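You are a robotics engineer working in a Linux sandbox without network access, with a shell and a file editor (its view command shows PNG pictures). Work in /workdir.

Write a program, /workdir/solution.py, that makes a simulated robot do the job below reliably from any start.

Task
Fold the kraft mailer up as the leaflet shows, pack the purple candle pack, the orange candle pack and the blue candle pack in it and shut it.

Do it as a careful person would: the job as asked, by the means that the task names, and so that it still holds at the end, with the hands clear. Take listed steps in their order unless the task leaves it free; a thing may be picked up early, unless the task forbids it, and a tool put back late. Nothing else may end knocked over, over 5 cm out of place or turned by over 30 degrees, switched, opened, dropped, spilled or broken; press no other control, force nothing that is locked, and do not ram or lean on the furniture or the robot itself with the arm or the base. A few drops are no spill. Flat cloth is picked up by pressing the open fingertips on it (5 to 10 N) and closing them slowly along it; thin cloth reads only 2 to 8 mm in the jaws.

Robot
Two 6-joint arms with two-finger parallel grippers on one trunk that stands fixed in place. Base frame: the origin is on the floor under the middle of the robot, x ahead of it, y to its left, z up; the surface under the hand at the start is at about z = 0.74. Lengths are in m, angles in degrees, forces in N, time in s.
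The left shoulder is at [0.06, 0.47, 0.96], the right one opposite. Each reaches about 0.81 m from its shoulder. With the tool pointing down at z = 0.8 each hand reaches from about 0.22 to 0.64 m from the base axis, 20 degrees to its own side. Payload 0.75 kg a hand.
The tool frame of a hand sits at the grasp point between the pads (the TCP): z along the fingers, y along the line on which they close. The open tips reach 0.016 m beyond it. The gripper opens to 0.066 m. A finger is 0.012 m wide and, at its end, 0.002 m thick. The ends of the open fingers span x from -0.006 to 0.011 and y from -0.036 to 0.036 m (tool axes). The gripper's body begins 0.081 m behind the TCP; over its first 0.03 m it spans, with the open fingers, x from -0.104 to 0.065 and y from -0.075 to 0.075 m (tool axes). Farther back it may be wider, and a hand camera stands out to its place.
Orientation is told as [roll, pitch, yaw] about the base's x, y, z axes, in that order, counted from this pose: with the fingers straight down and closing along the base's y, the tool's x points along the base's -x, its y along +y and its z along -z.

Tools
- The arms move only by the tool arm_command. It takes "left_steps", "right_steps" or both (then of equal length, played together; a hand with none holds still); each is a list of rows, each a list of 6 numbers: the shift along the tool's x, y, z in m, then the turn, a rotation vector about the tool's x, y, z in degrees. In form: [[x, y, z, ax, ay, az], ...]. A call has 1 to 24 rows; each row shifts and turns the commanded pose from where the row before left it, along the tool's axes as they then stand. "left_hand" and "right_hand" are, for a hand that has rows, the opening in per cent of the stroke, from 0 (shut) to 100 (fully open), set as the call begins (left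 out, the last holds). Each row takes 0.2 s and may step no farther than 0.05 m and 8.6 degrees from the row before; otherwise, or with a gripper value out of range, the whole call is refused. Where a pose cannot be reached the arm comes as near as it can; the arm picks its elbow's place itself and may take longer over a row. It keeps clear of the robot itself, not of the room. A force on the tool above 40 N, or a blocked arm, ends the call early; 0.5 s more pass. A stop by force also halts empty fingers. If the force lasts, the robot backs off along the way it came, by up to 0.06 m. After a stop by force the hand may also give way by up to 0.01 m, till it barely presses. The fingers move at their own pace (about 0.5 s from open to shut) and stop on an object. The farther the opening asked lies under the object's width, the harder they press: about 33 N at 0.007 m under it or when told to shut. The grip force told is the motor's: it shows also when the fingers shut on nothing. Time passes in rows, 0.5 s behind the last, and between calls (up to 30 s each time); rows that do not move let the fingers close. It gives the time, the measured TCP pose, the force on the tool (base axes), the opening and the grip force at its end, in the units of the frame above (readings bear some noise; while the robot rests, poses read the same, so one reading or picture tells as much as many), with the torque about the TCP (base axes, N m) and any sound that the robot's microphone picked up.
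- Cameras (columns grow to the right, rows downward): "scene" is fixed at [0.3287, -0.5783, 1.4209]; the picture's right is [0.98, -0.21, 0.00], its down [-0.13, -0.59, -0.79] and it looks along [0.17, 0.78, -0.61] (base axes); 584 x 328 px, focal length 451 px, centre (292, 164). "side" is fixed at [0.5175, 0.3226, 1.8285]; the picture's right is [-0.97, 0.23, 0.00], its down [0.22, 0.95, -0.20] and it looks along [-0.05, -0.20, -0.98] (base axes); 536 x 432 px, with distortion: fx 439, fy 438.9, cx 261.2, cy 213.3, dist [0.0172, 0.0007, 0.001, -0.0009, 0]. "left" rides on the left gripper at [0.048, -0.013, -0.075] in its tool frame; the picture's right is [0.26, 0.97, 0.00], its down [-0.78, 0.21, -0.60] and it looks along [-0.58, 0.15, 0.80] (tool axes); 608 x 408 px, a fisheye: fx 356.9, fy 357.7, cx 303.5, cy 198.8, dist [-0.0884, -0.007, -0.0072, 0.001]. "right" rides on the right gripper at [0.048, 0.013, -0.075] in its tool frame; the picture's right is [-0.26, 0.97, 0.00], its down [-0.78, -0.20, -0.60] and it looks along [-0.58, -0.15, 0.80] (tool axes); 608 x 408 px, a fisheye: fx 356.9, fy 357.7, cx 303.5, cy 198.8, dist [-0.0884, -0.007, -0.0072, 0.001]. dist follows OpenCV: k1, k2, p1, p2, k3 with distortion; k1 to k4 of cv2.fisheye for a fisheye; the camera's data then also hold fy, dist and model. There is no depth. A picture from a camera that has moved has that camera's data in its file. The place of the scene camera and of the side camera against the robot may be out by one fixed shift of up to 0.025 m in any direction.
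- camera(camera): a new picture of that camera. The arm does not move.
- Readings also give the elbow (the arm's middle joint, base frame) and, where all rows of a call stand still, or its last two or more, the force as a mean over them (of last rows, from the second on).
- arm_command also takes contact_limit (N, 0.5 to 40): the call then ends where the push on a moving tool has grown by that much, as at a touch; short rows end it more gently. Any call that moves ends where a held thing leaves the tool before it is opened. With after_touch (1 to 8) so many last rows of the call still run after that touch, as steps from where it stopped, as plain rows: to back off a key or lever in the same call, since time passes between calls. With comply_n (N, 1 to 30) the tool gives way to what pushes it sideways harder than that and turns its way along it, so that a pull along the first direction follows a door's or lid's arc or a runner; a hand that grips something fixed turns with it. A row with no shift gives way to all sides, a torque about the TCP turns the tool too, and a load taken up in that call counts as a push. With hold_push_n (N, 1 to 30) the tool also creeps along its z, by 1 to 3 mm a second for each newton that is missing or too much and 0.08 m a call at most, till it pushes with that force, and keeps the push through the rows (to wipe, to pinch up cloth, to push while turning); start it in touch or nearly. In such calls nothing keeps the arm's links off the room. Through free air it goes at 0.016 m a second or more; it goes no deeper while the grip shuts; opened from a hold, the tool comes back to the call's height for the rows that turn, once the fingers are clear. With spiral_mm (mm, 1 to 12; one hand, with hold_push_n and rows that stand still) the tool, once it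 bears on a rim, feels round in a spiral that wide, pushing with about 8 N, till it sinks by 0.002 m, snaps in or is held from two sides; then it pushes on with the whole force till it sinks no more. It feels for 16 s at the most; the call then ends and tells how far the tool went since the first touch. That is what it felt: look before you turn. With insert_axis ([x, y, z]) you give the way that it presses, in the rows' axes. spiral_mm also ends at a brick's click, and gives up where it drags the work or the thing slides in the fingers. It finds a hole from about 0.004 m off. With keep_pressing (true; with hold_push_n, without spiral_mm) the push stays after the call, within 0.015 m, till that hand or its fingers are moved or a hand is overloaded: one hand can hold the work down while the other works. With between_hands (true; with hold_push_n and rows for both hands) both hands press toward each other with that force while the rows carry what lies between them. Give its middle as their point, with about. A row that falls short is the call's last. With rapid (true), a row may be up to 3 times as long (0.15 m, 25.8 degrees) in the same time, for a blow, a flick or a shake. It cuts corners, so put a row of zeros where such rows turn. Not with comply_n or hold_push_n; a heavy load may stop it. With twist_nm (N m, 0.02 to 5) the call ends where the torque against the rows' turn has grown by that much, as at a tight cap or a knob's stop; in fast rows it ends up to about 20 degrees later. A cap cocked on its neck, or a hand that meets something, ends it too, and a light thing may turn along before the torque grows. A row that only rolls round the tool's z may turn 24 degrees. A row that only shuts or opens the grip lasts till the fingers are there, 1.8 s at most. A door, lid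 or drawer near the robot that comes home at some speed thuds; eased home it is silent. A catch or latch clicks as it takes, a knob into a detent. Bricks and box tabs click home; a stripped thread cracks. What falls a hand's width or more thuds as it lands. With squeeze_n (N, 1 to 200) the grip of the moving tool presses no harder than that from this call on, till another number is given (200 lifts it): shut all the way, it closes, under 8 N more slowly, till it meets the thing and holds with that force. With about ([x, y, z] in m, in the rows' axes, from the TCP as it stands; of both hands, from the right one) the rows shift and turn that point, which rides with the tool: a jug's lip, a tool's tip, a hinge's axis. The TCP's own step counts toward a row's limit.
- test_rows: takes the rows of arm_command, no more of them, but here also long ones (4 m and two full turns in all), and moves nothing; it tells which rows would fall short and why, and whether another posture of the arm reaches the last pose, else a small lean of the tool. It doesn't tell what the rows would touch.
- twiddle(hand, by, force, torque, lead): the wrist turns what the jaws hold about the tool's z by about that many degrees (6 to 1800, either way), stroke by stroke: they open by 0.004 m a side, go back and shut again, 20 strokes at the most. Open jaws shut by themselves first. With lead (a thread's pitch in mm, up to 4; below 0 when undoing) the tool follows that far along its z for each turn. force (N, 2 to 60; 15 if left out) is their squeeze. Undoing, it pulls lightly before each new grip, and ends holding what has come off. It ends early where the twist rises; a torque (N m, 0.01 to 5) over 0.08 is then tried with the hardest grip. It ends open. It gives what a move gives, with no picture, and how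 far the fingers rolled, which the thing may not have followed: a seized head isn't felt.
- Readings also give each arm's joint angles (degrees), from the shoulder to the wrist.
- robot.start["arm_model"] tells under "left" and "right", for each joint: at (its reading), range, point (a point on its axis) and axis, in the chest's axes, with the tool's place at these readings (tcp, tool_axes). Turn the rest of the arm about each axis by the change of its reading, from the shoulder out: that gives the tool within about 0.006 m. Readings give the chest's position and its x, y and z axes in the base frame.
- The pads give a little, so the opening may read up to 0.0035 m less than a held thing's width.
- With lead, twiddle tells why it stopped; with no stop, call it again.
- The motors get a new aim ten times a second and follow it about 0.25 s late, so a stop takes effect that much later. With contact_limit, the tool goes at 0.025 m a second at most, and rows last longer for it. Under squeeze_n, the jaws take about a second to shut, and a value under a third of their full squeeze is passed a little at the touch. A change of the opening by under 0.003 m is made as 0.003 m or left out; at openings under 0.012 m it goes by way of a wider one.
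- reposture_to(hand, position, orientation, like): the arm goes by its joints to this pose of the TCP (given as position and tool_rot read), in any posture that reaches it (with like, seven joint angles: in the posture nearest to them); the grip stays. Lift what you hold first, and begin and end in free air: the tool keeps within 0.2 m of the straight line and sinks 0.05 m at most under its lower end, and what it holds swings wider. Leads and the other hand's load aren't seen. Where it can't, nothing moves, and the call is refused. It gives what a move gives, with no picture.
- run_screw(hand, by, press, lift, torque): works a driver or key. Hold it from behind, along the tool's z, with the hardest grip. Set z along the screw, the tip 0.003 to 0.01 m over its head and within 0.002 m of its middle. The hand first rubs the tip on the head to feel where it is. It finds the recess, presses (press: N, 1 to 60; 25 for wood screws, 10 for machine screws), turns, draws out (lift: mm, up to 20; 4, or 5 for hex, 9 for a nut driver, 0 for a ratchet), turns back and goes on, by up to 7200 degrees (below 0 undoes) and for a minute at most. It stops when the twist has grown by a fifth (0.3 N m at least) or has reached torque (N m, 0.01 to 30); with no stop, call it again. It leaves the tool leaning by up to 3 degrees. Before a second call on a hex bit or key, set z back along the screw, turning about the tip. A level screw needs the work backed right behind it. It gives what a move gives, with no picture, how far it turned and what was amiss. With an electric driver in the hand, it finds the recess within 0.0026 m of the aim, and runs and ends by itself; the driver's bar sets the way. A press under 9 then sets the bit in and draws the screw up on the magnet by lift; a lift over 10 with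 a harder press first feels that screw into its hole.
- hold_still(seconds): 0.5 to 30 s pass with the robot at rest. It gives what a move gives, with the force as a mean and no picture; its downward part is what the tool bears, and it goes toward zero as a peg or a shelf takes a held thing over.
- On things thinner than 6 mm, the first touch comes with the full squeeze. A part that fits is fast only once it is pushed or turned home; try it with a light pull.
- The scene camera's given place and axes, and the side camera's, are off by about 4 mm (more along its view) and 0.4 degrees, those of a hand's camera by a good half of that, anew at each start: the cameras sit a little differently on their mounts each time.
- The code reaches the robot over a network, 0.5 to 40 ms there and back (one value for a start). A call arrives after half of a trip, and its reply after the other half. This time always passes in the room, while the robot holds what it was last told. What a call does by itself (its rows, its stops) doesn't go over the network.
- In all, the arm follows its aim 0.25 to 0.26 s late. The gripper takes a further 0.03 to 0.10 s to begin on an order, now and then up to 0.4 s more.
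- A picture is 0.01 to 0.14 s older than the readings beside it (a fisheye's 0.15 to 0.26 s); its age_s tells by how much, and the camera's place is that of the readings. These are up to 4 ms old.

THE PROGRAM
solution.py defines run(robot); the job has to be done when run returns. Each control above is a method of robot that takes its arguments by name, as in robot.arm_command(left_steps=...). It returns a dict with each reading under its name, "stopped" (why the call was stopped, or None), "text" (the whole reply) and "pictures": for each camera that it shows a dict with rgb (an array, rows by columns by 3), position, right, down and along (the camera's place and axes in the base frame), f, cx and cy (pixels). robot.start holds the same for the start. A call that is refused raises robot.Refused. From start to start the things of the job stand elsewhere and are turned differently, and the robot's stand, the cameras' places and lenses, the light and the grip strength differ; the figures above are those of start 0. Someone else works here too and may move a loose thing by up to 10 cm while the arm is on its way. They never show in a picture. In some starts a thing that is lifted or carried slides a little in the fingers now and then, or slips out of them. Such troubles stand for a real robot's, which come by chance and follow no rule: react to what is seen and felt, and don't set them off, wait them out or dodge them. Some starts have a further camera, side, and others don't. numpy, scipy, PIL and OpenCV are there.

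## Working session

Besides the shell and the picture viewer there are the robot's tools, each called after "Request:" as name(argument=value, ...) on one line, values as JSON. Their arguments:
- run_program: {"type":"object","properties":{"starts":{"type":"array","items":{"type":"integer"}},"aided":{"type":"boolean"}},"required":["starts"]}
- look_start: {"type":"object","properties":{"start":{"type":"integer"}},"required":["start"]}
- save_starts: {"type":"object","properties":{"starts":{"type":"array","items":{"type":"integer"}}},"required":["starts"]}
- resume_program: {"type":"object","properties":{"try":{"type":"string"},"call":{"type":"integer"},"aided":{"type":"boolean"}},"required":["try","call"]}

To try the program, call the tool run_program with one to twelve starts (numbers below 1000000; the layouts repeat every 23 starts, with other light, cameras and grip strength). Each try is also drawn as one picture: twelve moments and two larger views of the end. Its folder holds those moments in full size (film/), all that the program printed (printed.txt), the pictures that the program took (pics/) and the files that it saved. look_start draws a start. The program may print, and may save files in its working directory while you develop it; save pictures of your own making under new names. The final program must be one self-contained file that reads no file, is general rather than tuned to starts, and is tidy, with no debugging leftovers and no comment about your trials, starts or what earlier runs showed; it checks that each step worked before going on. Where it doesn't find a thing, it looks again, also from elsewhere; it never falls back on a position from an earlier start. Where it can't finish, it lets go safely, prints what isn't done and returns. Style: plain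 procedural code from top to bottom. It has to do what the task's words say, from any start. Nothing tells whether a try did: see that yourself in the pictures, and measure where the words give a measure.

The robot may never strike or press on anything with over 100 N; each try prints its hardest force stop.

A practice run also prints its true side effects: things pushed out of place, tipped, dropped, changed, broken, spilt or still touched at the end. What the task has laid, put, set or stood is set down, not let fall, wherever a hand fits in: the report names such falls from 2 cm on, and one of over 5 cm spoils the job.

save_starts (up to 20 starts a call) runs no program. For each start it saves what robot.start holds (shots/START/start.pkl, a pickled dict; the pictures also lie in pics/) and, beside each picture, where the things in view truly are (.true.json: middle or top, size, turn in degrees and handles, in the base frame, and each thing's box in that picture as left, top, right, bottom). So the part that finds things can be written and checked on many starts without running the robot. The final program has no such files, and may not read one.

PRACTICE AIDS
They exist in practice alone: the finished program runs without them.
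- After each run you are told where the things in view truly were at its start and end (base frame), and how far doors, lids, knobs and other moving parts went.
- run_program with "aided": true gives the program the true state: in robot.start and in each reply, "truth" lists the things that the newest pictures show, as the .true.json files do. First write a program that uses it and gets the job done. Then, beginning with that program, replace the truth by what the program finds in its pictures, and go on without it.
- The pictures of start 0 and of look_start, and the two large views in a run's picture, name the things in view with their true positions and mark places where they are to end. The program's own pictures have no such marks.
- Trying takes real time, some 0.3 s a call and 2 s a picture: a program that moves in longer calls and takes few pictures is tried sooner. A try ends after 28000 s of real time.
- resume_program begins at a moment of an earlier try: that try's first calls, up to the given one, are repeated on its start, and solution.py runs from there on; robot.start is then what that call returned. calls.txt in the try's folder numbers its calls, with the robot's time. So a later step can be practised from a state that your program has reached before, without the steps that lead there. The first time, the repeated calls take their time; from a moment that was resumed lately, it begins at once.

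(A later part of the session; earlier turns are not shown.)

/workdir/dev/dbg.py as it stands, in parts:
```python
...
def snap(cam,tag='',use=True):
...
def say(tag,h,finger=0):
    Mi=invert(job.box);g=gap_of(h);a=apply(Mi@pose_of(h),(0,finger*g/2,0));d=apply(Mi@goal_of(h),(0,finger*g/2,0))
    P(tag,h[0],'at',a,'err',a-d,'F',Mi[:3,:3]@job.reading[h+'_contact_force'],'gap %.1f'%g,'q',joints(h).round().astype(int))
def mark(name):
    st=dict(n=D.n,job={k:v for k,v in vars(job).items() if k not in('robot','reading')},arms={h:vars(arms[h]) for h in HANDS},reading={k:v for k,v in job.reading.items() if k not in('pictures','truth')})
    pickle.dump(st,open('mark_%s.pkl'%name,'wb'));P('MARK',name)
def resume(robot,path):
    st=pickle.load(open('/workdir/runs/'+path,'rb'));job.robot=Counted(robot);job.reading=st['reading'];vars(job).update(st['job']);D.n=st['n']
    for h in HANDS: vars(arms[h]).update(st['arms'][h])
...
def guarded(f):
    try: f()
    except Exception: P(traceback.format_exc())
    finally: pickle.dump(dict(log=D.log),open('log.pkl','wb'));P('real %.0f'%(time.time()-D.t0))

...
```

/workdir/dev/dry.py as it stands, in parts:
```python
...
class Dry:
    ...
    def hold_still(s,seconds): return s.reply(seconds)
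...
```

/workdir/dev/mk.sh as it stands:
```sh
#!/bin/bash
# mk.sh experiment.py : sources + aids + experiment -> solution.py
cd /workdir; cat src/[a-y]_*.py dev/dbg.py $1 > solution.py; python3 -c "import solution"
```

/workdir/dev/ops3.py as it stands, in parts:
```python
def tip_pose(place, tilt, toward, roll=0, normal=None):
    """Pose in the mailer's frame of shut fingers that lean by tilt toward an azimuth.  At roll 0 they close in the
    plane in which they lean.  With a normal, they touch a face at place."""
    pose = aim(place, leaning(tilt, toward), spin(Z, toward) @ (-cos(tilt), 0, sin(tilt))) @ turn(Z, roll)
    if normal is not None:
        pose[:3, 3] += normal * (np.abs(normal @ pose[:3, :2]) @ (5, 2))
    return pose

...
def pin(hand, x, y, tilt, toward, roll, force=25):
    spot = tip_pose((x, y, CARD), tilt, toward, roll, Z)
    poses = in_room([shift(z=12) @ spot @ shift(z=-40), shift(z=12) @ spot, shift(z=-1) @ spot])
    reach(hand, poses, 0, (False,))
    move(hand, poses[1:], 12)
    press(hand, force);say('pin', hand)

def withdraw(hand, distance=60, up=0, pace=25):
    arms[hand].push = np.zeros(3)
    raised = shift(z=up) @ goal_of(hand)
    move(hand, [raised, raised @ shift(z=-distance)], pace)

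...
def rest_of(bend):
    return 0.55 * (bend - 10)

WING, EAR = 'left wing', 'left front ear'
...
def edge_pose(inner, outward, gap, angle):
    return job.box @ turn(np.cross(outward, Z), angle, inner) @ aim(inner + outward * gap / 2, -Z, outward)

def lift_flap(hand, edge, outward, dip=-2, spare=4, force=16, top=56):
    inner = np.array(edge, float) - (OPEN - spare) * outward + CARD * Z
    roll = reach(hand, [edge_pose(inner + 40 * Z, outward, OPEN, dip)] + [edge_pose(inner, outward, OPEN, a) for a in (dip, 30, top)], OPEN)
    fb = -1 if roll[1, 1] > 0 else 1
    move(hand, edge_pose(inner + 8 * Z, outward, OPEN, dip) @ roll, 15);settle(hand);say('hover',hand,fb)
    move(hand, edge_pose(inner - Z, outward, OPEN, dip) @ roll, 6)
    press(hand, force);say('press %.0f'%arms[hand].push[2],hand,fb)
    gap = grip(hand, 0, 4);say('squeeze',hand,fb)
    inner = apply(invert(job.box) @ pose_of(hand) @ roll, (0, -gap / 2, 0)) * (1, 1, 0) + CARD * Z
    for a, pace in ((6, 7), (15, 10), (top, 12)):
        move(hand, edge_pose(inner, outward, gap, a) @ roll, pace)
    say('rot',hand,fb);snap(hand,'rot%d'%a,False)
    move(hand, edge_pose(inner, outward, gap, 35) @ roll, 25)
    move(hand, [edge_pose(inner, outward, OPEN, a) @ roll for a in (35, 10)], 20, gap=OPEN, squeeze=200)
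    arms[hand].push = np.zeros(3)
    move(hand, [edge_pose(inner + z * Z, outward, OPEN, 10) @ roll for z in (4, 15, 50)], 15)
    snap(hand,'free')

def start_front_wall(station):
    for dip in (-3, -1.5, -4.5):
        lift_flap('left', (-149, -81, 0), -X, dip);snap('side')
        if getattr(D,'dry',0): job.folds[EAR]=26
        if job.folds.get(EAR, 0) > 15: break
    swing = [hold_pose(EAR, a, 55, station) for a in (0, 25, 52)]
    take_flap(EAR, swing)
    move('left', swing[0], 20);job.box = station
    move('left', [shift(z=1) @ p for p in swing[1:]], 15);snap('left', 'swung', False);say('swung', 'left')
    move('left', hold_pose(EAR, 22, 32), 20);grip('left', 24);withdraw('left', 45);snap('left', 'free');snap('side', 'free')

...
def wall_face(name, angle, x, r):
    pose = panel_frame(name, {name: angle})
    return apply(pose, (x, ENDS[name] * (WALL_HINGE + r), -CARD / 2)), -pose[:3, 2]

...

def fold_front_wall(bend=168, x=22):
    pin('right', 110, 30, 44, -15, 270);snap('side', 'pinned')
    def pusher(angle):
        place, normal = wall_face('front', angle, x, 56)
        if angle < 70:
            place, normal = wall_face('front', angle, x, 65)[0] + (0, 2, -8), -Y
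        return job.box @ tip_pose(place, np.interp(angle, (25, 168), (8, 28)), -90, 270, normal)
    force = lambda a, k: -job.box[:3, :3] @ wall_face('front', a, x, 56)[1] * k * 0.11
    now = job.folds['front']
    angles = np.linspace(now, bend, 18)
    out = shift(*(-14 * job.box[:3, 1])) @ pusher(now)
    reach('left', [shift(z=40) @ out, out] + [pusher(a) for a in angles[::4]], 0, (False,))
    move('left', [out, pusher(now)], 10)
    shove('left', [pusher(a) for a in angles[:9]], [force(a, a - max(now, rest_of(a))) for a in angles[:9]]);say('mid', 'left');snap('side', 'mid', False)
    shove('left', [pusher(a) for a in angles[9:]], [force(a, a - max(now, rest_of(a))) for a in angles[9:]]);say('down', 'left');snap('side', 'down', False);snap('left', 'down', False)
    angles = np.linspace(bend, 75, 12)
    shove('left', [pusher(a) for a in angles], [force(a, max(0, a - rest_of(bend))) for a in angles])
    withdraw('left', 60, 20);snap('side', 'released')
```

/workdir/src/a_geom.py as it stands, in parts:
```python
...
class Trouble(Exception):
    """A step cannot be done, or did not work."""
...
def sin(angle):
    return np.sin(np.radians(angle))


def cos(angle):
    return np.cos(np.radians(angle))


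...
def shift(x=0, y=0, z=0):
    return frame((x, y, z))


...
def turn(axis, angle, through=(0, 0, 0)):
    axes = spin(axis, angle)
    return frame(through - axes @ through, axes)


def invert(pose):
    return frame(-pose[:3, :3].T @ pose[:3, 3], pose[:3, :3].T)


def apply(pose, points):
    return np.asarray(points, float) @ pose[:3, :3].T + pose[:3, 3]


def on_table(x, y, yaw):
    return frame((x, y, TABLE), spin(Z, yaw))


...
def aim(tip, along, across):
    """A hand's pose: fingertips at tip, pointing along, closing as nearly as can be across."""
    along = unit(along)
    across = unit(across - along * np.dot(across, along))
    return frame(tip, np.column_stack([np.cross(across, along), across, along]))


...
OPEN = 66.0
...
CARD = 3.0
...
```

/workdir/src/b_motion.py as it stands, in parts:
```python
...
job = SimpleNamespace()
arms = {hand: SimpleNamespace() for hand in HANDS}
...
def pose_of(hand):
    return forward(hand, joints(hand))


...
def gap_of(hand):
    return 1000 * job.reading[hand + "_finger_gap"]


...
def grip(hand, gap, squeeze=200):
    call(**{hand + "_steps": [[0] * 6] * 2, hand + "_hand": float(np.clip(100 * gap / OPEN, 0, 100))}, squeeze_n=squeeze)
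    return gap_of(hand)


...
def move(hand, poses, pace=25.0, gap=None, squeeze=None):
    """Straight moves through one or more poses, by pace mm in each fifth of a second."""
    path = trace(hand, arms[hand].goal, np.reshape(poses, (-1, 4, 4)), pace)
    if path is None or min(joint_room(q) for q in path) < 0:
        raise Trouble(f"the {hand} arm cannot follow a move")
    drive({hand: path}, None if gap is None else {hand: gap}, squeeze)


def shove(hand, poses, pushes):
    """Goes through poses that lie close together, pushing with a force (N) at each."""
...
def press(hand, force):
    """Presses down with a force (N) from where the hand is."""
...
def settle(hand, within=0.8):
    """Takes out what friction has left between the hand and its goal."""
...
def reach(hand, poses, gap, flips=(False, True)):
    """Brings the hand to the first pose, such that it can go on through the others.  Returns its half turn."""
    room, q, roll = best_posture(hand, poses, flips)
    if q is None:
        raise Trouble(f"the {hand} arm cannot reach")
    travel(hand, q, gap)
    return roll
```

```bash
cd /workdir && grep -H -E "hover|press -|squeeze|rot|free" runs/02[2-9]*/out.txt runs/03[0-2]*/out.txt | cut -c6-200 | head -70; cat dev/ops1.py | sed -n 18,43p
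```

```text
025_start3/out.txt:#19 t26 hover l at [-87.7 182.2  10.1] err [-0.7 -1.8 -0.9] F [-4.7 -7.8  1.8] gap 66.0 q [ -5  36  96  -3  48 -22]
025_start3/out.txt:#20 t26 [2] hover left ([0.368, 0.249, 0.742], -72.0, 0) {}
025_start3/out.txt:#24 t35 squeeze l at [-88.1 183.8   0.9] err [ 4.7 -0.2 -0.9] F [ 1.  -0.8 16.1] gap 54.5 q [ -6  37  96  -3  46 -21]
025_start3/out.txt:#25 t36 rot6 l at [-88.4 183.9   1. ] err [-0.3  0.1 -2. ] F [-2.9 -3.2 16.2] gap 54.5 q [ -9  39  92   6  52 -31]
025_start3/out.txt:#26 t38 rot15 l at [-88.7 184.3   1.6] err [-0.3  0.5 -1.5] F [-3.7 -3.2 17.6] gap 53.8 q [-13  41  87  14  60 -39]
025_start3/out.txt:#27 t38 [3] rot15 left ([0.368, 0.249, 0.742], -72.0, 0) {'Lwi': 17}
025_start3/out.txt:#28 t40 rot35 l at [-88.6 184.2   2.3] err [-0.1  0.4 -1. ] F [-4.1 -3.4 19.5] gap 53.5 q [-20  51  73  27  80 -49]
025_start3/out.txt:#29 t42 rot56 l at [-88.2 183.7   3.1] err [ 0.2 -0.1 -0.4] F [-4.9 -4.1 20.9] gap 53.1 q [-25  65  54  38 103 -49]
025_start3/out.txt:#30 t42 [4] rot56 left ([0.368, 0.249, 0.742], -72.0, 0) {'Lwi': 58}
025_start3/out.txt:#33 t45 [5] free left ([0.376, 0.22, 0.78], -72.0, 7) {'Lwi': 26, 'li': -3}
025_start3/out.txt:    grip(h,30);move(h,goal_of(h)@shift(z=-50));snap(h,'free');snap('scene')
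026_start3/out.txt:#25 t31 hover l at [-87.2 183.5  11.8] err [-0.2 -0.5  0.8] F [-3.6 -6.6  0. ] gap 66.0 q [ -5  37  93  -2  49 -19]
026_start3/out.txt:#26 t31 [3] hover left ([0.372, 0.26, 0.742], -74.0, 0) {}
026_start3/out.txt:#29 t39 squeeze l at [-87.2 183.3   0.9] err [ 4.7 -0.7 -0.9] F [ 1.2 -0.3 15.8] gap 56.1 q [ -5  39  93  -3  47 -19]
026_start3/out.txt:#30 t40 rot6 l at [-87.8 183.5   1.2] err [-0.4  0.2 -1.9] F [-3.1 -3.8 16.7] gap 55.8 q [ -8  40  90   6  53 -29]
026_start3/out.txt:#31 t42 rot15 l at [-89.1 183.4   1.3] err [-0.9  0.1 -1.9] F [-1.4 -0.2 18.6] gap 54.1 q [-12  43  85  15  61 -37]
026_start3/out.txt:#32 t42 [4] rot15 left ([0.372, 0.26, 0.742], -74.0, 0) {'Lwi': 17}
026_start3/out.txt:#33 t44 rot35 l at [-89.2 183.6   2.1] err [-1.1  0.3 -1.6] F [-5.2 -4.3 20.9] gap 53.8 q [-19  51  72  28  80 -46]
026_start3/out.txt:#34 t46 rot56 l at [-88.9 183.4   3.5] err [-0.8  0.  -0.7] F [-5.2 -5.7 19.8] gap 53.1 q [-24  65  53  40 102 -47]
026_start3/out.txt:#35 t46 [5] rot56 left ([0.372, 0.26, 0.742], -74.0, 0) {'Lwi': 58}
026_start3/out.txt:#41 t51 [7] free left ([0.37, 0.259, 0.742], -74.0, 0) {'Lwi': 19}
027_start3/out.txt:#46 t58 hover l at [-176.5    1.8   13.3] err [0.8 1.8 2.3] F [ 0.9 -4.9  0.8] gap 66.0 q [  0  12 142  -5  25 -12]
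027_start3/out.txt:#49 t65 squeeze l at [-182.1   -3.1    0.6] err [ 0.6 -3.1 -1.2] F [ 1.3  0.6 10.1] gap 55.1 q [ -1  15 142  -5  22 -12]
027_start3/out.txt:#50 t67 rot6 l at [-183.9   -5.6    2.3] err [-1.3 -2.6 -0.7] F [-2.4 -2.5  6. ] gap 54.1 q [ -7  15 141  12  27 -34]
027_start3/out.txt:#51 t68 rot15 l at [-189.4   -7.5    1.5] err [-0.3 -4.4 -3.4] F [-1.6 -1.9  4.8] gap 40.6 q [-14  17 138  22  35 -50]
027_start3/out.txt:#52 t70 rot35 l at [-199.9   -8.     9.2] err [-0.9 -5.  -5.6] F [-4.  -4.4  2.8] gap 13.9 q [-25  26 128  31  55 -66]
027_start3/out.txt:#53 t72 rot60 l at [-196.3   -7.8   19.6] err [-0.3 -4.8 -7.3] F [-5.2 -4.2  6. ] gap 0.0 q [-34  41 115  34  78 -74]
027_start3/out.txt:#54 t72 [0] rot60 left ([0.368, 0.268, 0.741], -72.0, 0) {'Lwi': 19}
027_start3/out.txt:#61 t78 [2] free left ([0.37, 0.265, 0.742], -72.0, 0) {'Lwi': 19}
027_start3/out.txt:#66 t85 hover l at [  2.7 -45.2  12.7] err [2.7 1.3 1.7] F [ 3.3  0.7 -4.6] gap 66.0 q [-46  21 126   3  32  24]
027_start3/out.txt:    lift_edge(h,(0,-109.5,0),-Y,spare=3,squeeze=5,top=60)
028_start3/out.txt:#46 t58 hover l at [-177.4    3.    13.4] err [-0.1  3.   2.4] F [-2.5 -3.   0.3] gap 66.0 q [  0  12 142  -4  25 -12]
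028_start3/out.txt:#50 t62 press -30 l at [-177.7   -2.3    0.3] err [-0.2 -2.3 -1.7] F [-2.1  0.2 22.5] gap 65.7 q [  0  15 142  -5  22 -12]
028_start3/out.txt:#51 t68 squeeze l at [-178.7   -2.5    0.6] err [ 3.2 -2.5 -1.3] F [ 3.5  1.  21.3] gap 56.8 q [ -1  15 142  -5  22 -12]
028_start3/out.txt:#52 t70 rot6 l at [-182.7   -3.8    0.9] err [ 3.1 -1.3 -2.8] F [ 2.3 -0.  13. ] gap 42.6 q [ -8  15 140  11  27 -35]
028_start3/out.txt:#53 t71 rot15 l at [-193.2   -8.8    1.3] err [ 0.9 -6.3 -5.8] F [-0.2 -2.   6.3] gap 24.8 q [-14  18 138  22  35 -50]
028_start3/out.txt:#54 t73 rot35 l at [-201.8  -10.8    9.1] err [ -0.2  -8.4 -10. ] F [-4.5 -2.8  3.3] gap 0.7 q [-25  27 128  30  54 -66]
028_start3/out.txt:#55 t75 rot60 l at [-190.9   -9.6   18.3] err [ 1.8 -7.2 -9. ] F [-7.5 -8.6 21.2] gap 0.7 q [-34  42 114  33  79 -74]
028_start3/out.txt:#56 t75 [0] rot60 left ([0.359, 0.277, 0.741], -73.0, 0) {'Lwi': 19}
028_start3/out.txt:#63 t81 [2] free left ([0.362, 0.273, 0.742], -73.0, 0) {'Lwi': 19}
028_start3/out.txt:#68 t88 hover l at [ -1.2 -45.4  12.3] err [-1.2  1.1  1.3] F [-4.3 -3.1  0.3] gap 66.0 q [-45  19 129   4  31  24]
028_start3/out.txt:#70 t91 press -18 l at [ -0.  -45.5   3.4] err [-0.   1.2  1.5] F [ 0.1  0.9 20.8] gap 65.7 q [-45  21 129   3  29  24]
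028_start3/out.txt:#71 t96 squeeze l at [  0.4 -60.2   2.2] err [ 0.4 -5.6  0.5] F [ 0.3 -4.8 21.4] gap 49.8 q [-46  21 129   3  30  24]
028_start3/out.txt:#72 t98 rot6 l at [ -2.1 -70.    1.2] err [-2.5  1.  -2.9] F [-0.4  0.4  7.5] gap 28.1 q [-41  22 126  -9  35  39]
028_start3/out.txt:#73 t100 rot15 l at [ -6.1 -83.    2. ] err [-6.5 -2.3 -6.5] F [-3.3 -4.3  2.5] gap 7.3 q [-37  25 122 -17  44  50]
028_start3/out.txt:#74 t101 rot35 l at [ -7.2 -83.1   8.7] err [-7.6 -2.5 -8.6] F [-4.  -4.6  3.1] gap 0.0 q [-28  34 111 -26  64  63]
028_start3/out.txt:#75 t103 rot60 l at [ -4.9 -74.5  20.1] err [-5.3 -1.8 -4.5] F [ -7.8 -10.3  17.1] gap 0.0 q [-22  49  95 -32  90  67]
028_start3/out.txt:#76 t103 [3] rot60 left ([0.347, 0.273, 0.742], -73.0, 0) {}
028_start3/out.txt:#83 t109 [5] free left ([0.354, 0.272, 0.742], -73.0, 0) {}
028_start3/out.txt:#88 t117 hover l at [174.6  -0.3  11.4] err [-0.1 -0.3  0.4] F [-7.4 -4.   1.5] gap 65.3 q [-48  51  65   1  65 -66]
028_start3/out.txt:#90 t119 press -18 l at [175.7   0.8   4.1] err [0.8 0.8 2.1] F [-4.3 -0.  22.3] gap 64.7 q [-48  52  65   1  64 -66]
028_start3/out.txt:#91 t125 squeeze l at [190.7  -0.3   2.4] err [ 6.2 -0.3  0.8] F [-0.3  0.4 16.4] gap 45.5 q [-49  52  65   1  64 -66]
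028_start3/out.txt:#92 t126 rot6 l at [189.9  -1.8   1.7] err [-7.9 -1.4 -2.1] F [ 1.6  1.5 14.4] gap 31.4 q [-47  47  74  -3  54 -62]
028_start3/out.txt:#93 t128 rot15 l at [195.9  -1.1   2. ] err [-10.3  -0.7  -5.1] F [ 0.6  1.6 11.9] gap 13.5 q [-45  43  85 -10  41 -55]
028_start3/out.txt:#94 t130 rot35 l at [200.2  -3.1   2.5] err [ -9.1  -2.7 -13.6] F [8.2 4.1 1.4] gap 0.0 q [-41  38 103 -60  20  -4]
028_start3/out.txt:#95 t132 rot60 l at [195.2  -5.8  18.1] err [-6.9 -5.5 -4.6] F [-7.5 -5.8 33.8] gap 0.0 q [ -35   41  115 -126   41   67]
028_start3/out.txt:#96 t132 [6] rot60 left ([0.352, 0.271, 0.741], -74.0, 0) {}
028_start3/out.txt:#103 t139 [8] free left ([0.35, 0.275, 0.742], -74.0, 0) {}
    move(hand, edge_pose(inner, outward, OPEN, 35) @ roll, 20, gap=OPEN, squeeze=200)
    move(hand, edge_pose(inner, outward, OPEN, 10) @ roll, 25)
    arms[hand].push = np.zeros(3)
    move(hand, [edge_pose(inner + z * Z, outward, OPEN, 10) @ roll for z in (4, 15)], 10);snap(hand,'off',False)
    move(hand, edge_pose(inner + 50 * Z, outward, OPEN, 10) @ roll)
    snap(hand,'free')

def pin(hand, x, y, toward, tilt=35, force=16):
    poses = [job.box @ aim((x, y, z), leaning(tilt, toward), spin(Z, toward) @ Y) for z in (40, CARD - 1)]
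    roll = reach(hand, poses, 0)
    move(hand, poses[1] @ roll, 10)
    press(hand, force);say('pin',hand)

def unpin(hand,up=40):
    arms[hand].push = np.zeros(3)
    move(hand, shift(z=up) @ goal_of(hand))

def drag(hand, spot, by):
    a = job.box @ aim((*spot, CARD - 1), -Z, X)
    b = shift(*by) @ a
    roll = reach(hand, [shift(z=30) @ a, a, b], OPEN)
    move(hand, a @ roll, 10); press(hand, 12);say('drag',hand); move(hand, b @ roll, 20); unpin(hand)
    job.box = shift(*by) @ job.box

def on_panel(name, folds, hold, box=None):
    return (job.box if box is None else box) @ panel_frame(name, {**job.folds, **folds}) @ hold
```

```bash
cd /workdir && python3 - <<'E'
s=open('dev/ops3.py').read()
a=s.index("def lift_flap");b=s.index("def start_front_wall")
s=s[:a]+'''def lift_flap(hand, edge, outward, dip=-6, force=18, top=56, squeeze=4):
    edge = np.array(edge, float)
    def resting(away, angle, z=0):
        outer = edge + away * outward + z * Z
        return job.box @ turn(np.cross(outward, Z), angle, outer) @ aim(outer - outward * OPEN / 2, -Z, outward)
    inner = edge - OPEN * outward + CARD * Z
    roll = reach(hand, [resting(7, dip, 40), resting(7, dip)] + [edge_pose(inner, outward, OPEN, a) for a in (0, 30, top)], OPEN)
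    fb = -1 if roll[1, 1] > 0 else 1
    move(hand, resting(7, dip, 8) @ roll, 15);settle(hand)
    move(hand, resting(7, dip, -1) @ roll, 5);say('down',hand,-fb)
    push = -job.box[:3, :3] @ outward
    shove(hand, [resting(a, dip, -1) @ roll for a in (5, 2, -1, -4, -4)], [3 * push - 4 * Z] * 4 + [-4 * Z]);say('slid',hand,-fb)
    press(hand, force);say('press %.0f'%arms[hand].push[2],hand,-fb)
    gap = grip(hand, 0, squeeze);say('squeeze',hand,-fb)
    outer = apply(invert(job.box) @ pose_of(hand) @ roll, (0, gap / 2, 0)) * (1, 1, 0)
    inner = outer - gap * outward + CARD * Z
    move(hand, turn(job.box[:3, :3] @ np.cross(outward, Z), -3, apply(job.box, outer)) @ job.box @ aim(outer - outward * gap / 2 - Z, -Z, outward) @ roll, 4)
    for a, pace in ((3, 4), (12, 8)):
        move(hand, edge_pose(inner, outward, gap, a) @ roll, pace);say('rot%d'%a,hand,fb)
    if gap_of(hand) > gap - 12:
        move(hand, edge_pose(inner, outward, gap, top) @ roll, 12)
        say('rot',hand,fb);snap(hand,'rot',False)
        move(hand, edge_pose(inner, outward, gap, 35) @ roll, 25)
    move(hand, [edge_pose(inner, outward, OPEN, a) @ roll for a in (min(35, 35 if gap_of(hand) > gap - 12 else 12), 10)], 20, gap=OPEN, squeeze=200)
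    arms[hand].push = np.zeros(3)
    move(hand, [edge_pose(inner + z * Z, outward, OPEN, 10) @ roll for z in (4, 15, 50)], 15)
    snap(hand,'free')

'''+s[b:]
s=s.replace("""    for dip in (-3, -1.5, -4.5):
        lift_flap('left', (-149, -81, 0), -X, dip);snap('side')
""","""    for force, squeeze in ((18, 4), (25, 4), (25, 7)):
        lift_flap('left', (-149, -81, 0), -X, -6, force, 56, squeeze);snap('side')
""").replace("""        if job.folds.get(EAR, 0) > 15: break
""","""        if job.folds.get(EAR, 0) > 15: break
    else: raise Trouble('ear')
""")
a=s.index("def fold_front_wall")
s=s[:a]+'''def fold_front_wall(bend=146, x=22, holds=(0, 30)):
    if job.folds['front'] < 14: raise Trouble('wall')
    pin('right', 110, 30, 44, -15, 270);snap('side', 'pinned')
    def pusher(angle):
        place, normal = wall_face('front', angle, x, 56)
        if angle < 70:
            place, normal = wall_face('front', angle, x, 65)[0] + (0, 2, -8), -Y
        return job.box @ tip_pose(place, np.interp(angle, (25, 168), (8, 28)), -90, 270, normal)
    force = lambda a, k: -job.box[:3, :3] @ wall_face('front', a, x, 56)[1] * k * 0.11
    now = job.folds['front']
    angles = np.linspace(now, bend, 18)
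    out = shift(*(-14 * job.box[:3, 1])) @ pusher(now)
    reach('left', [shift(z=40) @ out, out] + [pusher(a) for a in angles[::4]], 0, (False,))
    move('left', [out, pusher(now)], 10)
    shove('left', [pusher(a) for a in angles[:9]], [force(a, a - max(now, rest_of(a))) for a in angles[:9]]);say('mid', 'left');snap('side', 'mid', False)
    for hold in holds:
        shove('left', [pusher(a) for a in angles[9:]], [force(a, a - max(now, rest_of(a))) for a in angles[9:]]);say('down', 'left');snap('side', 'down', False)
        if hold: job.reading = job.robot.hold_still(seconds=hold)
        back = np.linspace(bend, 62, 12)
        shove('left', [pusher(a) for a in back], [force(a, max(0, a - rest_of(bend))) for a in back]);snap('side', 'up', False)
    withdraw('left', 60, 20);snap('side', 'released')
'''
open('dev/ops3.py','w').write(s)
E
cat > dev/e9.py <<'E'

def run(robot):
    resume(robot,'034_start3/mark_back.pkl');guarded(go)
def go():
    S2=on_table(398,245,-98)
    start_front_wall(S2);mark('front')
    if getattr(D,'dry',0): job.folds.update(front=23)
    fold_front_wall();mark('walls')
E
dev/mk.sh "dev/ops3.py dev/e9.py" && python3 dev/dry.py | cut -c1-150 | tail -4
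```

```text
#129 t199 [12] released side [] {}
#129 t199 MARK walls
#129 t199 real 2
```

Request:
resume_program(try="034_start3", call=78, aided=true)

```text
start 3: the program ran to its end; ended at 179 s after 51 calls; force stops 0; side effects: none; picture: runs/035_start3/film.png
truly, at the start (base frame, m): kraft mailer middle [0.362, 0.038, 0.741], turned -51.0 degrees; candle pack middle [0.321, -0.263, 0.787], turned -179.0 degrees; kraft mailer inside top [0.365, 0.041, 0.743], turned -51.0 degrees; candle pack middle [0.322, -0.327, 0.787], turned -179.0 degrees; candle pack middle [0.324, -0.391, 0.787], turned -179.0 degrees; kraft mailer front wall middle [0.295, -0.016, 0.741], turned to 0.0 degrees (shut 90.0, open 0.0); order rack middle [0.322, -0.327, 0.756], turned -179.0 degrees; kraft mailer left front ear middle [0.218, 0.08, 0.741], turned to -0.0 degrees (shut 90.0, open 0.0); kraft mailer right front ear middle [0.374, -0.112, 0.741], turned to -0.0 degrees (shut 90.0, open 0.0); kraft mailer left outer wall middle [0.277, 0.144, 0.741], turned to -0.0 degrees (shut 90.0, open 0.0); red t-shirt middle [0.67, -0.457, 0.767], its own corners (two of the hem, then the upper outer ends) [[0.644, -0.534, 0.745], [0.567, -0.38, 0.745], [0.695, -0.393, 0.745], [0.683, -0.478, 0.745]], the middle of its top edge [0.697, -0.39, 0.746], 19% lying open; kraft mailer right outer wall middle [0.448, -0.067, 0.741], turned to -0.0 degrees (shut 90.0, open 0.0); kraft mailer back wall middle [0.43, 0.093, 0.741], turned to -0.0 degrees (shut 90.0, open 0.0); kraft mailer left wall top middle [0.254, 0.171, 0.741], turned to -0.0 degrees (shut 90.0, open 0.0); plastic tray middle [0.65, -0.47, 0.758], turned -90.0 degrees; kraft mailer left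 back ear middle [0.35, 0.188, 0.741], turned to 0.0 degrees (shut 90.0, open 0.0)
truly, at the end (base frame, m): kraft mailer middle [0.387, 0.231, 0.742], turned -96.0 degrees; candle pack middle [0.321, -0.263, 0.787], turned -179.0 degrees; kraft mailer inside top [0.391, 0.231, 0.743], turned -96.0 degrees; candle pack middle [0.322, -0.327, 0.787], turned -179.0 degrees; candle pack middle [0.324, -0.391, 0.787], turned -179.0 degrees; kraft mailer left front ear middle [0.315, 0.363, 0.742], turned to 0.0 degrees (shut 90.0, open 0.0); kraft mailer left outer wall middle [0.401, 0.366, 0.742], turned to 0.0 degrees (shut 90.0, open 0.0); kraft mailer left wall top middle [0.405, 0.402, 0.742], turned to 0.7 degrees (shut 90.0, open 0.0); kraft mailer right lid wing middle [0.455, 0.107, 0.856], turned to 1.4 degrees (shut 90.0, open 0.0); kraft mailer left inner wall middle [0.408, 0.437, 0.742], turned to 0.7 degrees (shut 90.0, open 0.0); kraft mailer left back ear middle [0.462, 0.348, 0.771], turned to -4.3 degrees (shut 90.0, open 0.0); kraft mailer front wall middle [0.301, 0.24, 0.742], turned to -0.0 degrees (shut 90.0, open 0.0); kraft mailer left lid wing middle [0.473, 0.338, 0.857], turned to 16.3 degrees (shut 90.0, open 0.0); kraft mailer right back ear middle [0.437, 0.102, 0.771], turned to -4.3 degrees (shut 90.0, open 0.0); kraft mailer right wall top middle [0.369, 0.06, 0.742], turned to 0.1 degrees (shut 90.0, open 0.0); kraft mailer right outer wall middle [0.373, 0.096, 0.742], turned to 0.0 degrees (shut 90.0, open 0.0)
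truly, parts that move: kraft mailer front wall turns from 90 (shut) to 0 (open) degrees: 0 at the start, 0 to 1 on the way, -0 at the end; kraft mailer left front ear turns from 90 (shut) to 0 (open) degrees: -0 at the start, -0 to 5.8 on the way, 0 at the end; kraft mailer right front ear turns from 90 (shut) to 0 (open) degrees: -0 at the start, -0 to 1.3 on the way, 1.3 at the end; kraft mailer left outer wall turns from 90 (shut) to 0 (open) degrees: -0 at the start, -0.8 to 2.4 on the way, 0 at the end; kraft mailer right outer wall turns from 90 (shut) to 0 (open) degrees: -0 at the start, -0 to 2.2 on the way, 0 at the end; kraft mailer back wall turns from 90 (shut) to 0 (open) degrees: -0 at the start, -0 to 143.6 on the way, 76.7 at the end; kraft mailer left wall top turns from 90 (shut) to 0 (open) degrees: -0 at the start, -0 to 0.8 on the way, 0.7 at the end; kraft mailer left back ear turns from 90 (shut) to 0 (open) degrees: 0 at the start, -4.3 to 0.1 on the way, -4.3 at the end
```

```bash
cd /workdir && cat runs/035_start3/out.txt | cut -c1-190
```

```text
#84 t114 down l at [-154.5  -77.4    2.8] err [1.4 3.6 3.8] F [0.8 0.8 3.3] gap 65.7 q [-17  19 132 -13  28   5]
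#85 t116 slid l at [-144.   -81.9   -0.2] err [ 0.8 -0.9  0.8] F [-0.9 -1.5  2.2] gap 65.7 q [-19  19 132 -13  28   3]
#87 t118 press -20 l at [-144.1  -82.7   -1.9] err [ 0.5 -1.7 -0.9] F [-0.2 -0.6 19.4] gap 65.3 q [-19  20 132 -12  28   2]
#88 t124 squeeze l at [-144.2  -82.8   -1.9] err [-8.7 -1.8 -1.9] F [-7.9 -0.3 17.7] gap 46.9 q [-17  20 132 -12  28   2]
#90 t127 rot3 l at [-101.8  -85.5    1.6] err [-1.9 -2.6 -1.5] F [-1.8 -0.2  5.3] gap 41.9 q [-23  20 132   5  30 -19]
#91 t128 rot12 l at [-104.1  -86.1    1.1] err [ 2.7 -3.3 -3.9] F [ 0.9 -1.7 11.2] gap 27.4 q [-30  21 129  19  35 -36]
#94 t130 [0] free left ([0.399, 0.225, 0.742], -98.0, 0) {'Lto': 1, 'Rwi': 2, 'Lin': 1, 'Lbaea': -4, 'Lwi': 16, 'Rbaea': -4, 'ba': 80, 'li': 1}
#95 t130 [1]  side ([0.399, 0.225, 0.742], -98.0, 0) {'Lto': 1, 'Rwi': 2, 'Lin': 1, 'Lbaea': -4, 'Lwi': 16, 'Rbaea': -4, 'ba': 80, 'li': 1}
#101 t137 down l at [-155.6  -78.1    3. ] err [0.4 2.9 4. ] F [0.2 2.1 3.5] gap 66.0 q [-18  18 133 -13  28   2]
#102 t139 slid l at [-143.7  -83.2   -0.5] err [ 1.3 -2.2  0.5] F [-0.2 -3.2  2.4] gap 66.0 q [-20  19 133 -13  28  -1]
#104 t142 press -30 l at [-144.2  -83.7   -2. ] err [ 0.7 -2.7 -1. ] F [ 0.3 -1.2 21.9] gap 65.7 q [-20  19 133 -12  27  -1]
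#105 t147 squeeze l at [-144.2  -83.9   -1.9] err [-8.6 -2.9 -1.9] F [-7.3  0.6 27.8] gap 47.2 q [-19  19 133 -12  28   0]
#107 t152 rot3 l at [-108.5  -88.7    1. ] err [ 3.7 -4.8 -2.8] F [ 3.1  1.  10.8] gap 16.8 q [-25  19 132   5  30 -22]
#108 t153 rot12 l at [-117.5  -90.8    1. ] err [ 2.6 -6.9 -6.9] F [ 1.1 -1.4 11.4] gap 0.0 q [-31  21 130  18  35 -38]
#111 t156 [2] free left ([0.393, 0.229, 0.742], -97.0, 0) {'Lto': 1, 'Rwi': 1, 'Lin': 1, 'Lbaea': -4, 'Lwi': 16, 'Rbaea': -4, 'ba': 78, 'li': 1}
#112 t156 [3]  side ([0.393, 0.229, 0.742], -97.0, 0) {'Lto': 1, 'Rwi': 1, 'Lin': 1, 'Lbaea': -4, 'Lwi': 16, 'Rbaea': -4, 'ba': 78, 'li': 1}
#118 t162 down l at [-155.2  -78.     2.1] err [0.7 3.  3.1] F [ 0.  -0.3  3.6] gap 65.7 q [-18  18 135 -13  27   2]
#119 t164 slid l at [-143.8  -83.2    0.2] err [ 1.  -2.2  1.1] F [-0.8 -2.7  3.5] gap 65.7 q [-20  18 135 -14  27  -1]
#121 t167 press -30 l at [-144.4  -84.4   -1.9] err [ 0.3 -3.4 -1. ] F [-1.5  0.1 23.9] gap 65.3 q [-20  18 135 -13  26  -1]
#122 t172 squeeze l at [-144.1  -84.4   -2. ] err [-11.8  -3.4  -2.3] F [-10.8  -2.9  25.9] gap 40.6 q [-18  19 135 -12  27  -1]
#124 t176 rot3 l at [-111.1  -89.9    1. ] err [ 0.1 -5.5 -2.4] F [0.8 0.5 7.7] gap 25.1 q [-24  18 135   6  29 -23]
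#125 t177 rot12 l at [-119.6  -91.3    1.2] err [ 3.8 -6.9 -6. ] F [ 1.2 -1.7 12.8] gap 0.0 q [-31  20 132  18  34 -40]
#128 t179 [4] free left ([0.387, 0.231, 0.742], -96.0, 0) {'Lto': 1, 'Rwi': 1, 'Lin': 1, 'Lbaea': -4, 'Lwi': 16, 'Rbaea': -4, 'ba': 77, 'li': 1}
#129 t179 [5]  side ([0.387, 0.231, 0.742], -96.0, 0) {'Lto': 1, 'Rwi': 1, 'Lin': 1, 'Lbaea': -4, 'Lwi': 16, 'Rbaea': -4, 'ba': 77, 'li': 1}
#129 t179 Traceback (most recent call last):
  File "solution.py", line 638, in guarded
    try: f()
         ~^^
  File "solution.py", line 826, in go
    start_front_wall(S2);mark('front')
    ~~~~~~~~~~~~~~~~^^^^
  File "solution.py", line 733, in start_front_wall
    else: raise Trouble('ear')
          ^^^^^^^^^^^^^^^^^^^^
<run_path>.Trouble: ear

#129 t179 real 124
```

```bash
cd /workdir && python3 - <<'E'
s=open('dev/ops3.py').read()
a=s.index("def lift_flap");b=s.index("def start_front_wall")
s=s[:a]+'''def lift_flap(hand, edge, outward, dip=-6, force=18, top=56, squeeze=4, inward=6):
    edge = np.array(edge, float)
    def resting(away, angle, z=0):
        outer = edge + away * outward + z * Z
        return job.box @ turn(np.cross(outward, Z), angle, outer) @ aim(outer - outward * OPEN / 2, -Z, outward)
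    inner = edge - OPEN * outward + CARD * Z
    roll = reach(hand, [resting(7, dip, 40), resting(7, dip)] + [edge_pose(inner, outward, OPEN, a) for a in (0, 30, top)], OPEN)
    fb = -1 if roll[1, 1] > 0 else 1
    move(hand, resting(7, dip, 8) @ roll, 15);settle(hand)
    move(hand, resting(7, dip, -1) @ roll, 5)
    toward = lambda a: -job.box[:3, :3] @ (cos(a) * outward + sin(a) * Z)
    shove(hand, [resting(a, dip, -1) @ roll for a in (5, 2, -1, -4, -4)], [3 * toward(0) - 4 * Z] * 4 + [-4 * Z]);say('slid',hand,-fb)
    press(hand, force);say('press %.0f'%arms[hand].push[2],hand,-fb)
    down = arms[hand].push
    poses = [resting(-4, dip, -1)] * 2 + [resting(-4, a, -1) for a in np.linspace(dip, -2, 4)[1:]] + [edge_pose(inner - 4 * outward - Z, outward, OPEN, -1)]
    shove(hand, [pose @ roll for pose in poses], [down + inward * k * toward(0) for k in (.5, 1, 1, 1, 1, 1)]);say('landed',hand,fb)
    gap = grip(hand, 0, squeeze);say('squeeze',hand,fb)
    inner = apply(invert(job.box) @ pose_of(hand) @ roll, (0, -gap / 2, 0)) * (1, 1, 0) + CARD * Z
    def roll_over(angles):
        shove(hand, [edge_pose(inner, outward, gap, a) @ roll for a in angles], [down + inward * toward(a) for a in angles])
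    roll_over((0, 1, 2, 4, 6, 9, 12));say('rot12',hand,fb);snap(hand,'rot',False)
    held = gap_of(hand) > gap - 12
    if held:
        roll_over(np.linspace(12, top, 14)[1:])
        say('rot',hand,fb);snap(hand,'rot',False)
        roll_over(np.linspace(top, 35, 5)[1:])
    arms[hand].push = down
    move(hand, [edge_pose(inner, outward, OPEN, a) @ roll for a in (35 if held else 12, 10)], 20, gap=OPEN, squeeze=200)
    arms[hand].push = np.zeros(3)
    move(hand, [edge_pose(inner + z * Z, outward, OPEN, 10) @ roll for z in (4, 15, 50)], 15)
    snap(hand,'free')

'''+s[b:]
open('dev/ops3.py','w').write(s)
E
dev/mk.sh "dev/ops3.py dev/e9.py" && python3 dev/dry.py | cut -c1-150 | tail -3
```

```text
#129 t199 MARK walls
#129 t199 real 2
```

Request:
resume_program(try="034_start3", call=78, aided=true)

```text
start 3: the program ran to its end; ended at 209 s after 51 calls; force stops 0; side effects: mailer right side is still touched; picture: runs/036_start3/film.png
truly, at the start (base frame, m): kraft mailer middle [0.362, 0.038, 0.741], turned -51.0 degrees; candle pack middle [0.321, -0.263, 0.787], turned -179.0 degrees; kraft mailer inside top [0.365, 0.041, 0.743], turned -51.0 degrees; candle pack middle [0.322, -0.327, 0.787], turned -179.0 degrees; candle pack middle [0.324, -0.391, 0.787], turned -179.0 degrees; kraft mailer front wall middle [0.295, -0.016, 0.741], turned to 0.0 degrees (shut 90.0, open 0.0); order rack middle [0.322, -0.327, 0.756], turned -179.0 degrees; kraft mailer left front ear middle [0.218, 0.08, 0.741], turned to -0.0 degrees (shut 90.0, open 0.0); kraft mailer right front ear middle [0.374, -0.112, 0.741], turned to -0.0 degrees (shut 90.0, open 0.0); kraft mailer left outer wall middle [0.277, 0.144, 0.741], turned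 to -0.0 degrees (shut 90.0, open 0.0); red t-shirt middle [0.67, -0.457, 0.767], its own corners (two of the hem, then the upper outer ends) [[0.644, -0.534, 0.745], [0.567, -0.38, 0.745], [0.695, -0.393, 0.745], [0.683, -0.478, 0.745]], the middle of its top edge [0.697, -0.39, 0.746], 19% lying open; kraft mailer right outer wall middle [0.448, -0.067, 0.741], turned to -0.0 degrees (shut 90.0, open 0.0); kraft mailer back wall middle [0.43, 0.093, 0.741], turned to -0.0 degrees (shut 90.0, open 0.0); kraft mailer left wall top middle [0.254, 0.171, 0.741], turned to -0.0 degrees (shut 90.0, open 0.0); plastic tray middle [0.65, -0.47, 0.758], turned -90.0 degrees; kraft mailer left back ear middle [0.35, 0.188, 0.741], turned to 0.0 degrees (shut 90.0, open 0.0)
truly, at the end (base frame, m): kraft mailer middle [0.398, 0.242, 0.742], turned -98.0 degrees; candle pack middle [0.321, -0.263, 0.787], turned -179.0 degrees; kraft mailer inside top [0.402, 0.241, 0.743], turned -98.0 degrees; candle pack middle [0.322, -0.327, 0.787], turned -179.0 degrees; candle pack middle [0.324, -0.391, 0.787], turned -179.0 degrees; kraft mailer right back ear middle [0.443, 0.111, 0.771], turned to -4.3 degrees (shut 90.0, open 0.0); kraft mailer right outer wall middle [0.379, 0.107, 0.741], turned to -0.0 degrees (shut 90.0, open 0.0); kraft mailer right wall top middle [0.374, 0.072, 0.741], turned to 0.1 degrees (shut 90.0, open 0.0); kraft mailer right inner wall middle [0.369, 0.037, 0.742], turned to -0.0 degrees (shut 90.0, open 0.0); kraft mailer right lid wing middle [0.459, 0.116, 0.856], turned to 1.4 degrees (shut 90.0, open 0.0); kraft mailer right front ear middle [0.299, 0.13, 0.753], turned to 1.0 degrees (shut 90.0, open 0.0); kraft mailer back wall middle [0.458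, 0.233, 0.773], turned to 77.5 degrees (shut 90.0, open 0.0); kraft mailer front wall middle [0.314, 0.253, 0.753], turned to 21.1 degrees (shut 90.0, open 0.0); kraft mailer lid middle [0.476, 0.231, 0.856], turned to 0.7 degrees (shut 90.0, open 0.0); kraft mailer left front ear middle [0.336, 0.372, 0.764], turned to 29.9 degrees (shut 90.0, open 0.0); kraft mailer tuck flap middle [0.492, 0.229, 0.936], turned to 0.2 degrees (shut 90.0, open 0.0)
truly, parts that move: kraft mailer front wall turns from 90 (shut) to 0 (open) degrees: 0 at the start, 0 to 50.4 on the way, 21.1 at the end; kraft mailer left front ear turns from 90 (shut) to 0 (open) degrees: -0 at the start, -0 to 63.4 on the way, 29.9 at the end; kraft mailer right front ear turns from 90 (shut) to 0 (open) degrees: -0 at the start, -0 to 1 on the way, 1 at the end; kraft mailer left outer wall turns from 90 (shut) to 0 (open) degrees: -0 at the start, -0 to 0.5 on the way, 0.1 at the end; kraft mailer right outer wall turns from 90 (shut) to 0 (open) degrees: -0 at the start, -0 to -0 on the way, -0 at the end; kraft mailer back wall turns from 90 (shut) to 0 (open) degrees: -0 at the start, -0 to 80.4 on the way, 77.5 at the end; kraft mailer left wall top turns from 90 (shut) to 0 (open) degrees: -0 at the start, -0 to 0.8 on the way, 0.7 at the end; kraft mailer left back ear turns from 90 (shut) to 0 (open) degrees: 0 at the start, -4.3 to 0 on the way, -4.3 at the end
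```

```bash
cd /workdir && cat runs/036_start3/out.txt | cut -c1-190
```

```text
#85 t116 slid l at [-144.9  -83.6   -0.6] err [-0.  -2.6  0.4] F [-0.9 -2.3  2.5] gap 65.7 q [-19  19 132 -13  29   3]
#87 t118 press -21 l at [-144.8  -83.1   -1.9] err [-0.1 -2.1 -0.9] F [-0.2  0.1 19.1] gap 65.3 q [-19  20 132 -12  28   2]
#88 t120 landed l at [-79.1 -82.7   1. ] err [ 0.1 -1.7 -1. ] F [-4.2 -0.2  8.4] gap 65.7 q [-22  20 131  -3  28 -10]
#89 t125 squeeze l at [-79.9 -83.5   0.9] err [ 0.3 -2.5 -1.1] F [-4.7 -0.7  8.4] gap 63.7 q [-22  20 131  -3  29 -10]
#90 t128 rot12 l at [-78.  -86.4   1. ] err [ 2.5 -2.9 -2.1] F [-4.9 -4.  18.2] gap 62.4 q [-31  21 128  17  37 -37]
#91 t128 [0] rot left ([0.398, 0.224, 0.742], -98.0, 0) {'Lfrea': 18, 'Lto': 1, 'Rwi': 2, 'Lin': 1, 'Lbaea': -4, 'Lwi': 16, 'Rbaea': -4, 'ba': 80, 'li': 1}
#92 t131 rot l at [-87.  -87.3   3.4] err [-2.9 -3.8 -5.8] F [-9.3 -2.3 19.3] gap 48.8 q [-51  41 109  39  78 -67]
#93 t131 [1] rot left ([0.398, 0.223, 0.742], -98.0, 0) {'Lfrea': 63, 'Lto': 1, 'Rwi': 2, 'Lin': 1, 'Lbaea': -4, 'ba': 80, 'Lwi': 16, 'Rbaea': -4, 'li': 1}
#97 t135 [2] free left ([0.399, 0.219, 0.742], -97.0, 0) {'Lfrea': 30, 'Lto': 1, 'Rwi': 2, 'Lin': 1, 'Lbaea': -4, 'Lwi': 16, 'Rbaea': -4, 'ba': 80, 'li': 1}
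#98 t135 [3]  side ([0.399, 0.219, 0.742], -97.0, 0) {'Lfrea': 30, 'Lto': 1, 'Rwi': 2, 'Lin': 1, 'Lbaea': -4, 'Lwi': 16, 'Rbaea': -4, 'ba': 80, 'li': 1}
#101 t142 flap gap 2.3
#105 t148 [4] swung left ([0.395, 0.242, 0.741], -99.0, 0) {'Lfrea': 52, 'Lto': 1, 'Lin': 1, 'Lbaea': -4, 'Rwi': 1, 'Lwi': 16, 'fr': 50, 'ba': 78, 'Rfrea': 1, 'Rbaea': -4, 'li': 1}
#105 t148 swung l at [-119.4  -52.8   48.7] err [-1.7  1.4  4.4] F [ 0.7 -5.7  5.2] gap 2.0 q [  1  31 109 -30  72   4]
#109 t152 [5] free left ([0.398, 0.24, 0.741], -98.0, 0) {'Lfrea': 30, 'Lto': 1, 'Lin': 1, 'Rwi': 1, 'Lbaea': -4, 'Rbaea': -4, 'Lwi': 16, 'fr': 21, 'ba': 78, 'li': 1}
#110 t152 [6] free side ([0.398, 0.24, 0.741], -98.0, 0) {'Lfrea': 30, 'Lto': 1, 'Lin': 1, 'Rwi': 1, 'Lbaea': -4, 'Rbaea': -4, 'Lwi': 16, 'fr': 21, 'ba': 78, 'li': 1}
#110 t152 MARK front
#113 t157 pin r at [110.   29.9   6.3] err [-0.  -0.1  0.8] F [ 7.6 -4.  24.9] gap 0.0 q [ 57  60  62  25  17 -31]
#114 t157 [7] pinned side ([0.398, 0.241, 0.742], -98.0, 0) {'Rbaea': -4, 'Lfrea': 30, 'Rwi': 1, 'Rfrea': 1, 'Lto': 1, 'Lin': 1, 'ba': 78, 'fr': 21, 'li': 1}
#117 t166 mid l at [ 22.7 -67.8  61.1] err [0.7 2.4 5.6] F [-3.6 -5.4  2. ] gap 0.0 q [-48  12 128  22  28 -59]
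#118 t166 [8] mid side ([0.398, 0.241, 0.742], -98.0, 0) {'Rbaea': -4, 'fr': 21, 'Rwi': 1, 'Rfrea': 1, 'ba': 78, 'Lfrea': 30, 'li': 1}
#119 t168 down l at [ 18.3 -10.3  34.1] err [-3.7 -1.4 -0.6] F [-3.2 -4.3  3.5] gap 0.0 q [-45  21 124  45  21 -78]
#120 t168 [9] down side ([0.398, 0.241, 0.742], -98.0, 0) {'Rbaea': -4, 'fr': 21, 'ba': 78, 'Rwi': 1, 'Rfrea': 1, 'li': 1, 'Lfrea': 30}
#122 t171 [10] up side ([0.398, 0.242, 0.742], -98.0, 0) {'Rbaea': -4, 'fr': 21, 'Rwi': 1, 'Rfrea': 1, 'ba': 78, 'Lfrea': 30, 'li': 1}
#123 t174 down l at [ 18.3 -10.3  33.8] err [-3.7 -1.4 -0.9] F [-3.  -3.8  3.6] gap 0.0 q [-45  21 124  45  21 -78]
#124 t174 [11] down side ([0.398, 0.242, 0.742], -98.0, 0) {'Rbaea': -4, 'fr': 21, 'ba': 78, 'Rwi': 1, 'Rfrea': 1, 'li': 1, 'Lfrea': 30}
#127 t207 [12] up side ([0.398, 0.242, 0.742], -98.0, 0) {'Rbaea': -4, 'fr': 21, 'Rwi': 1, 'Rfrea': 1, 'ba': 78, 'Lfrea': 30, 'li': 1}
#129 t209 [13] released side ([0.398, 0.242, 0.742], -98.0, 0) {'Rbaea': -4, 'Rwi': 1, 'Rfrea': 1, 'ba': 78, 'fr': 21, 'li': 1, 'Lfrea': 30}
#129 t209 MARK walls
#129 t209 real 138
```

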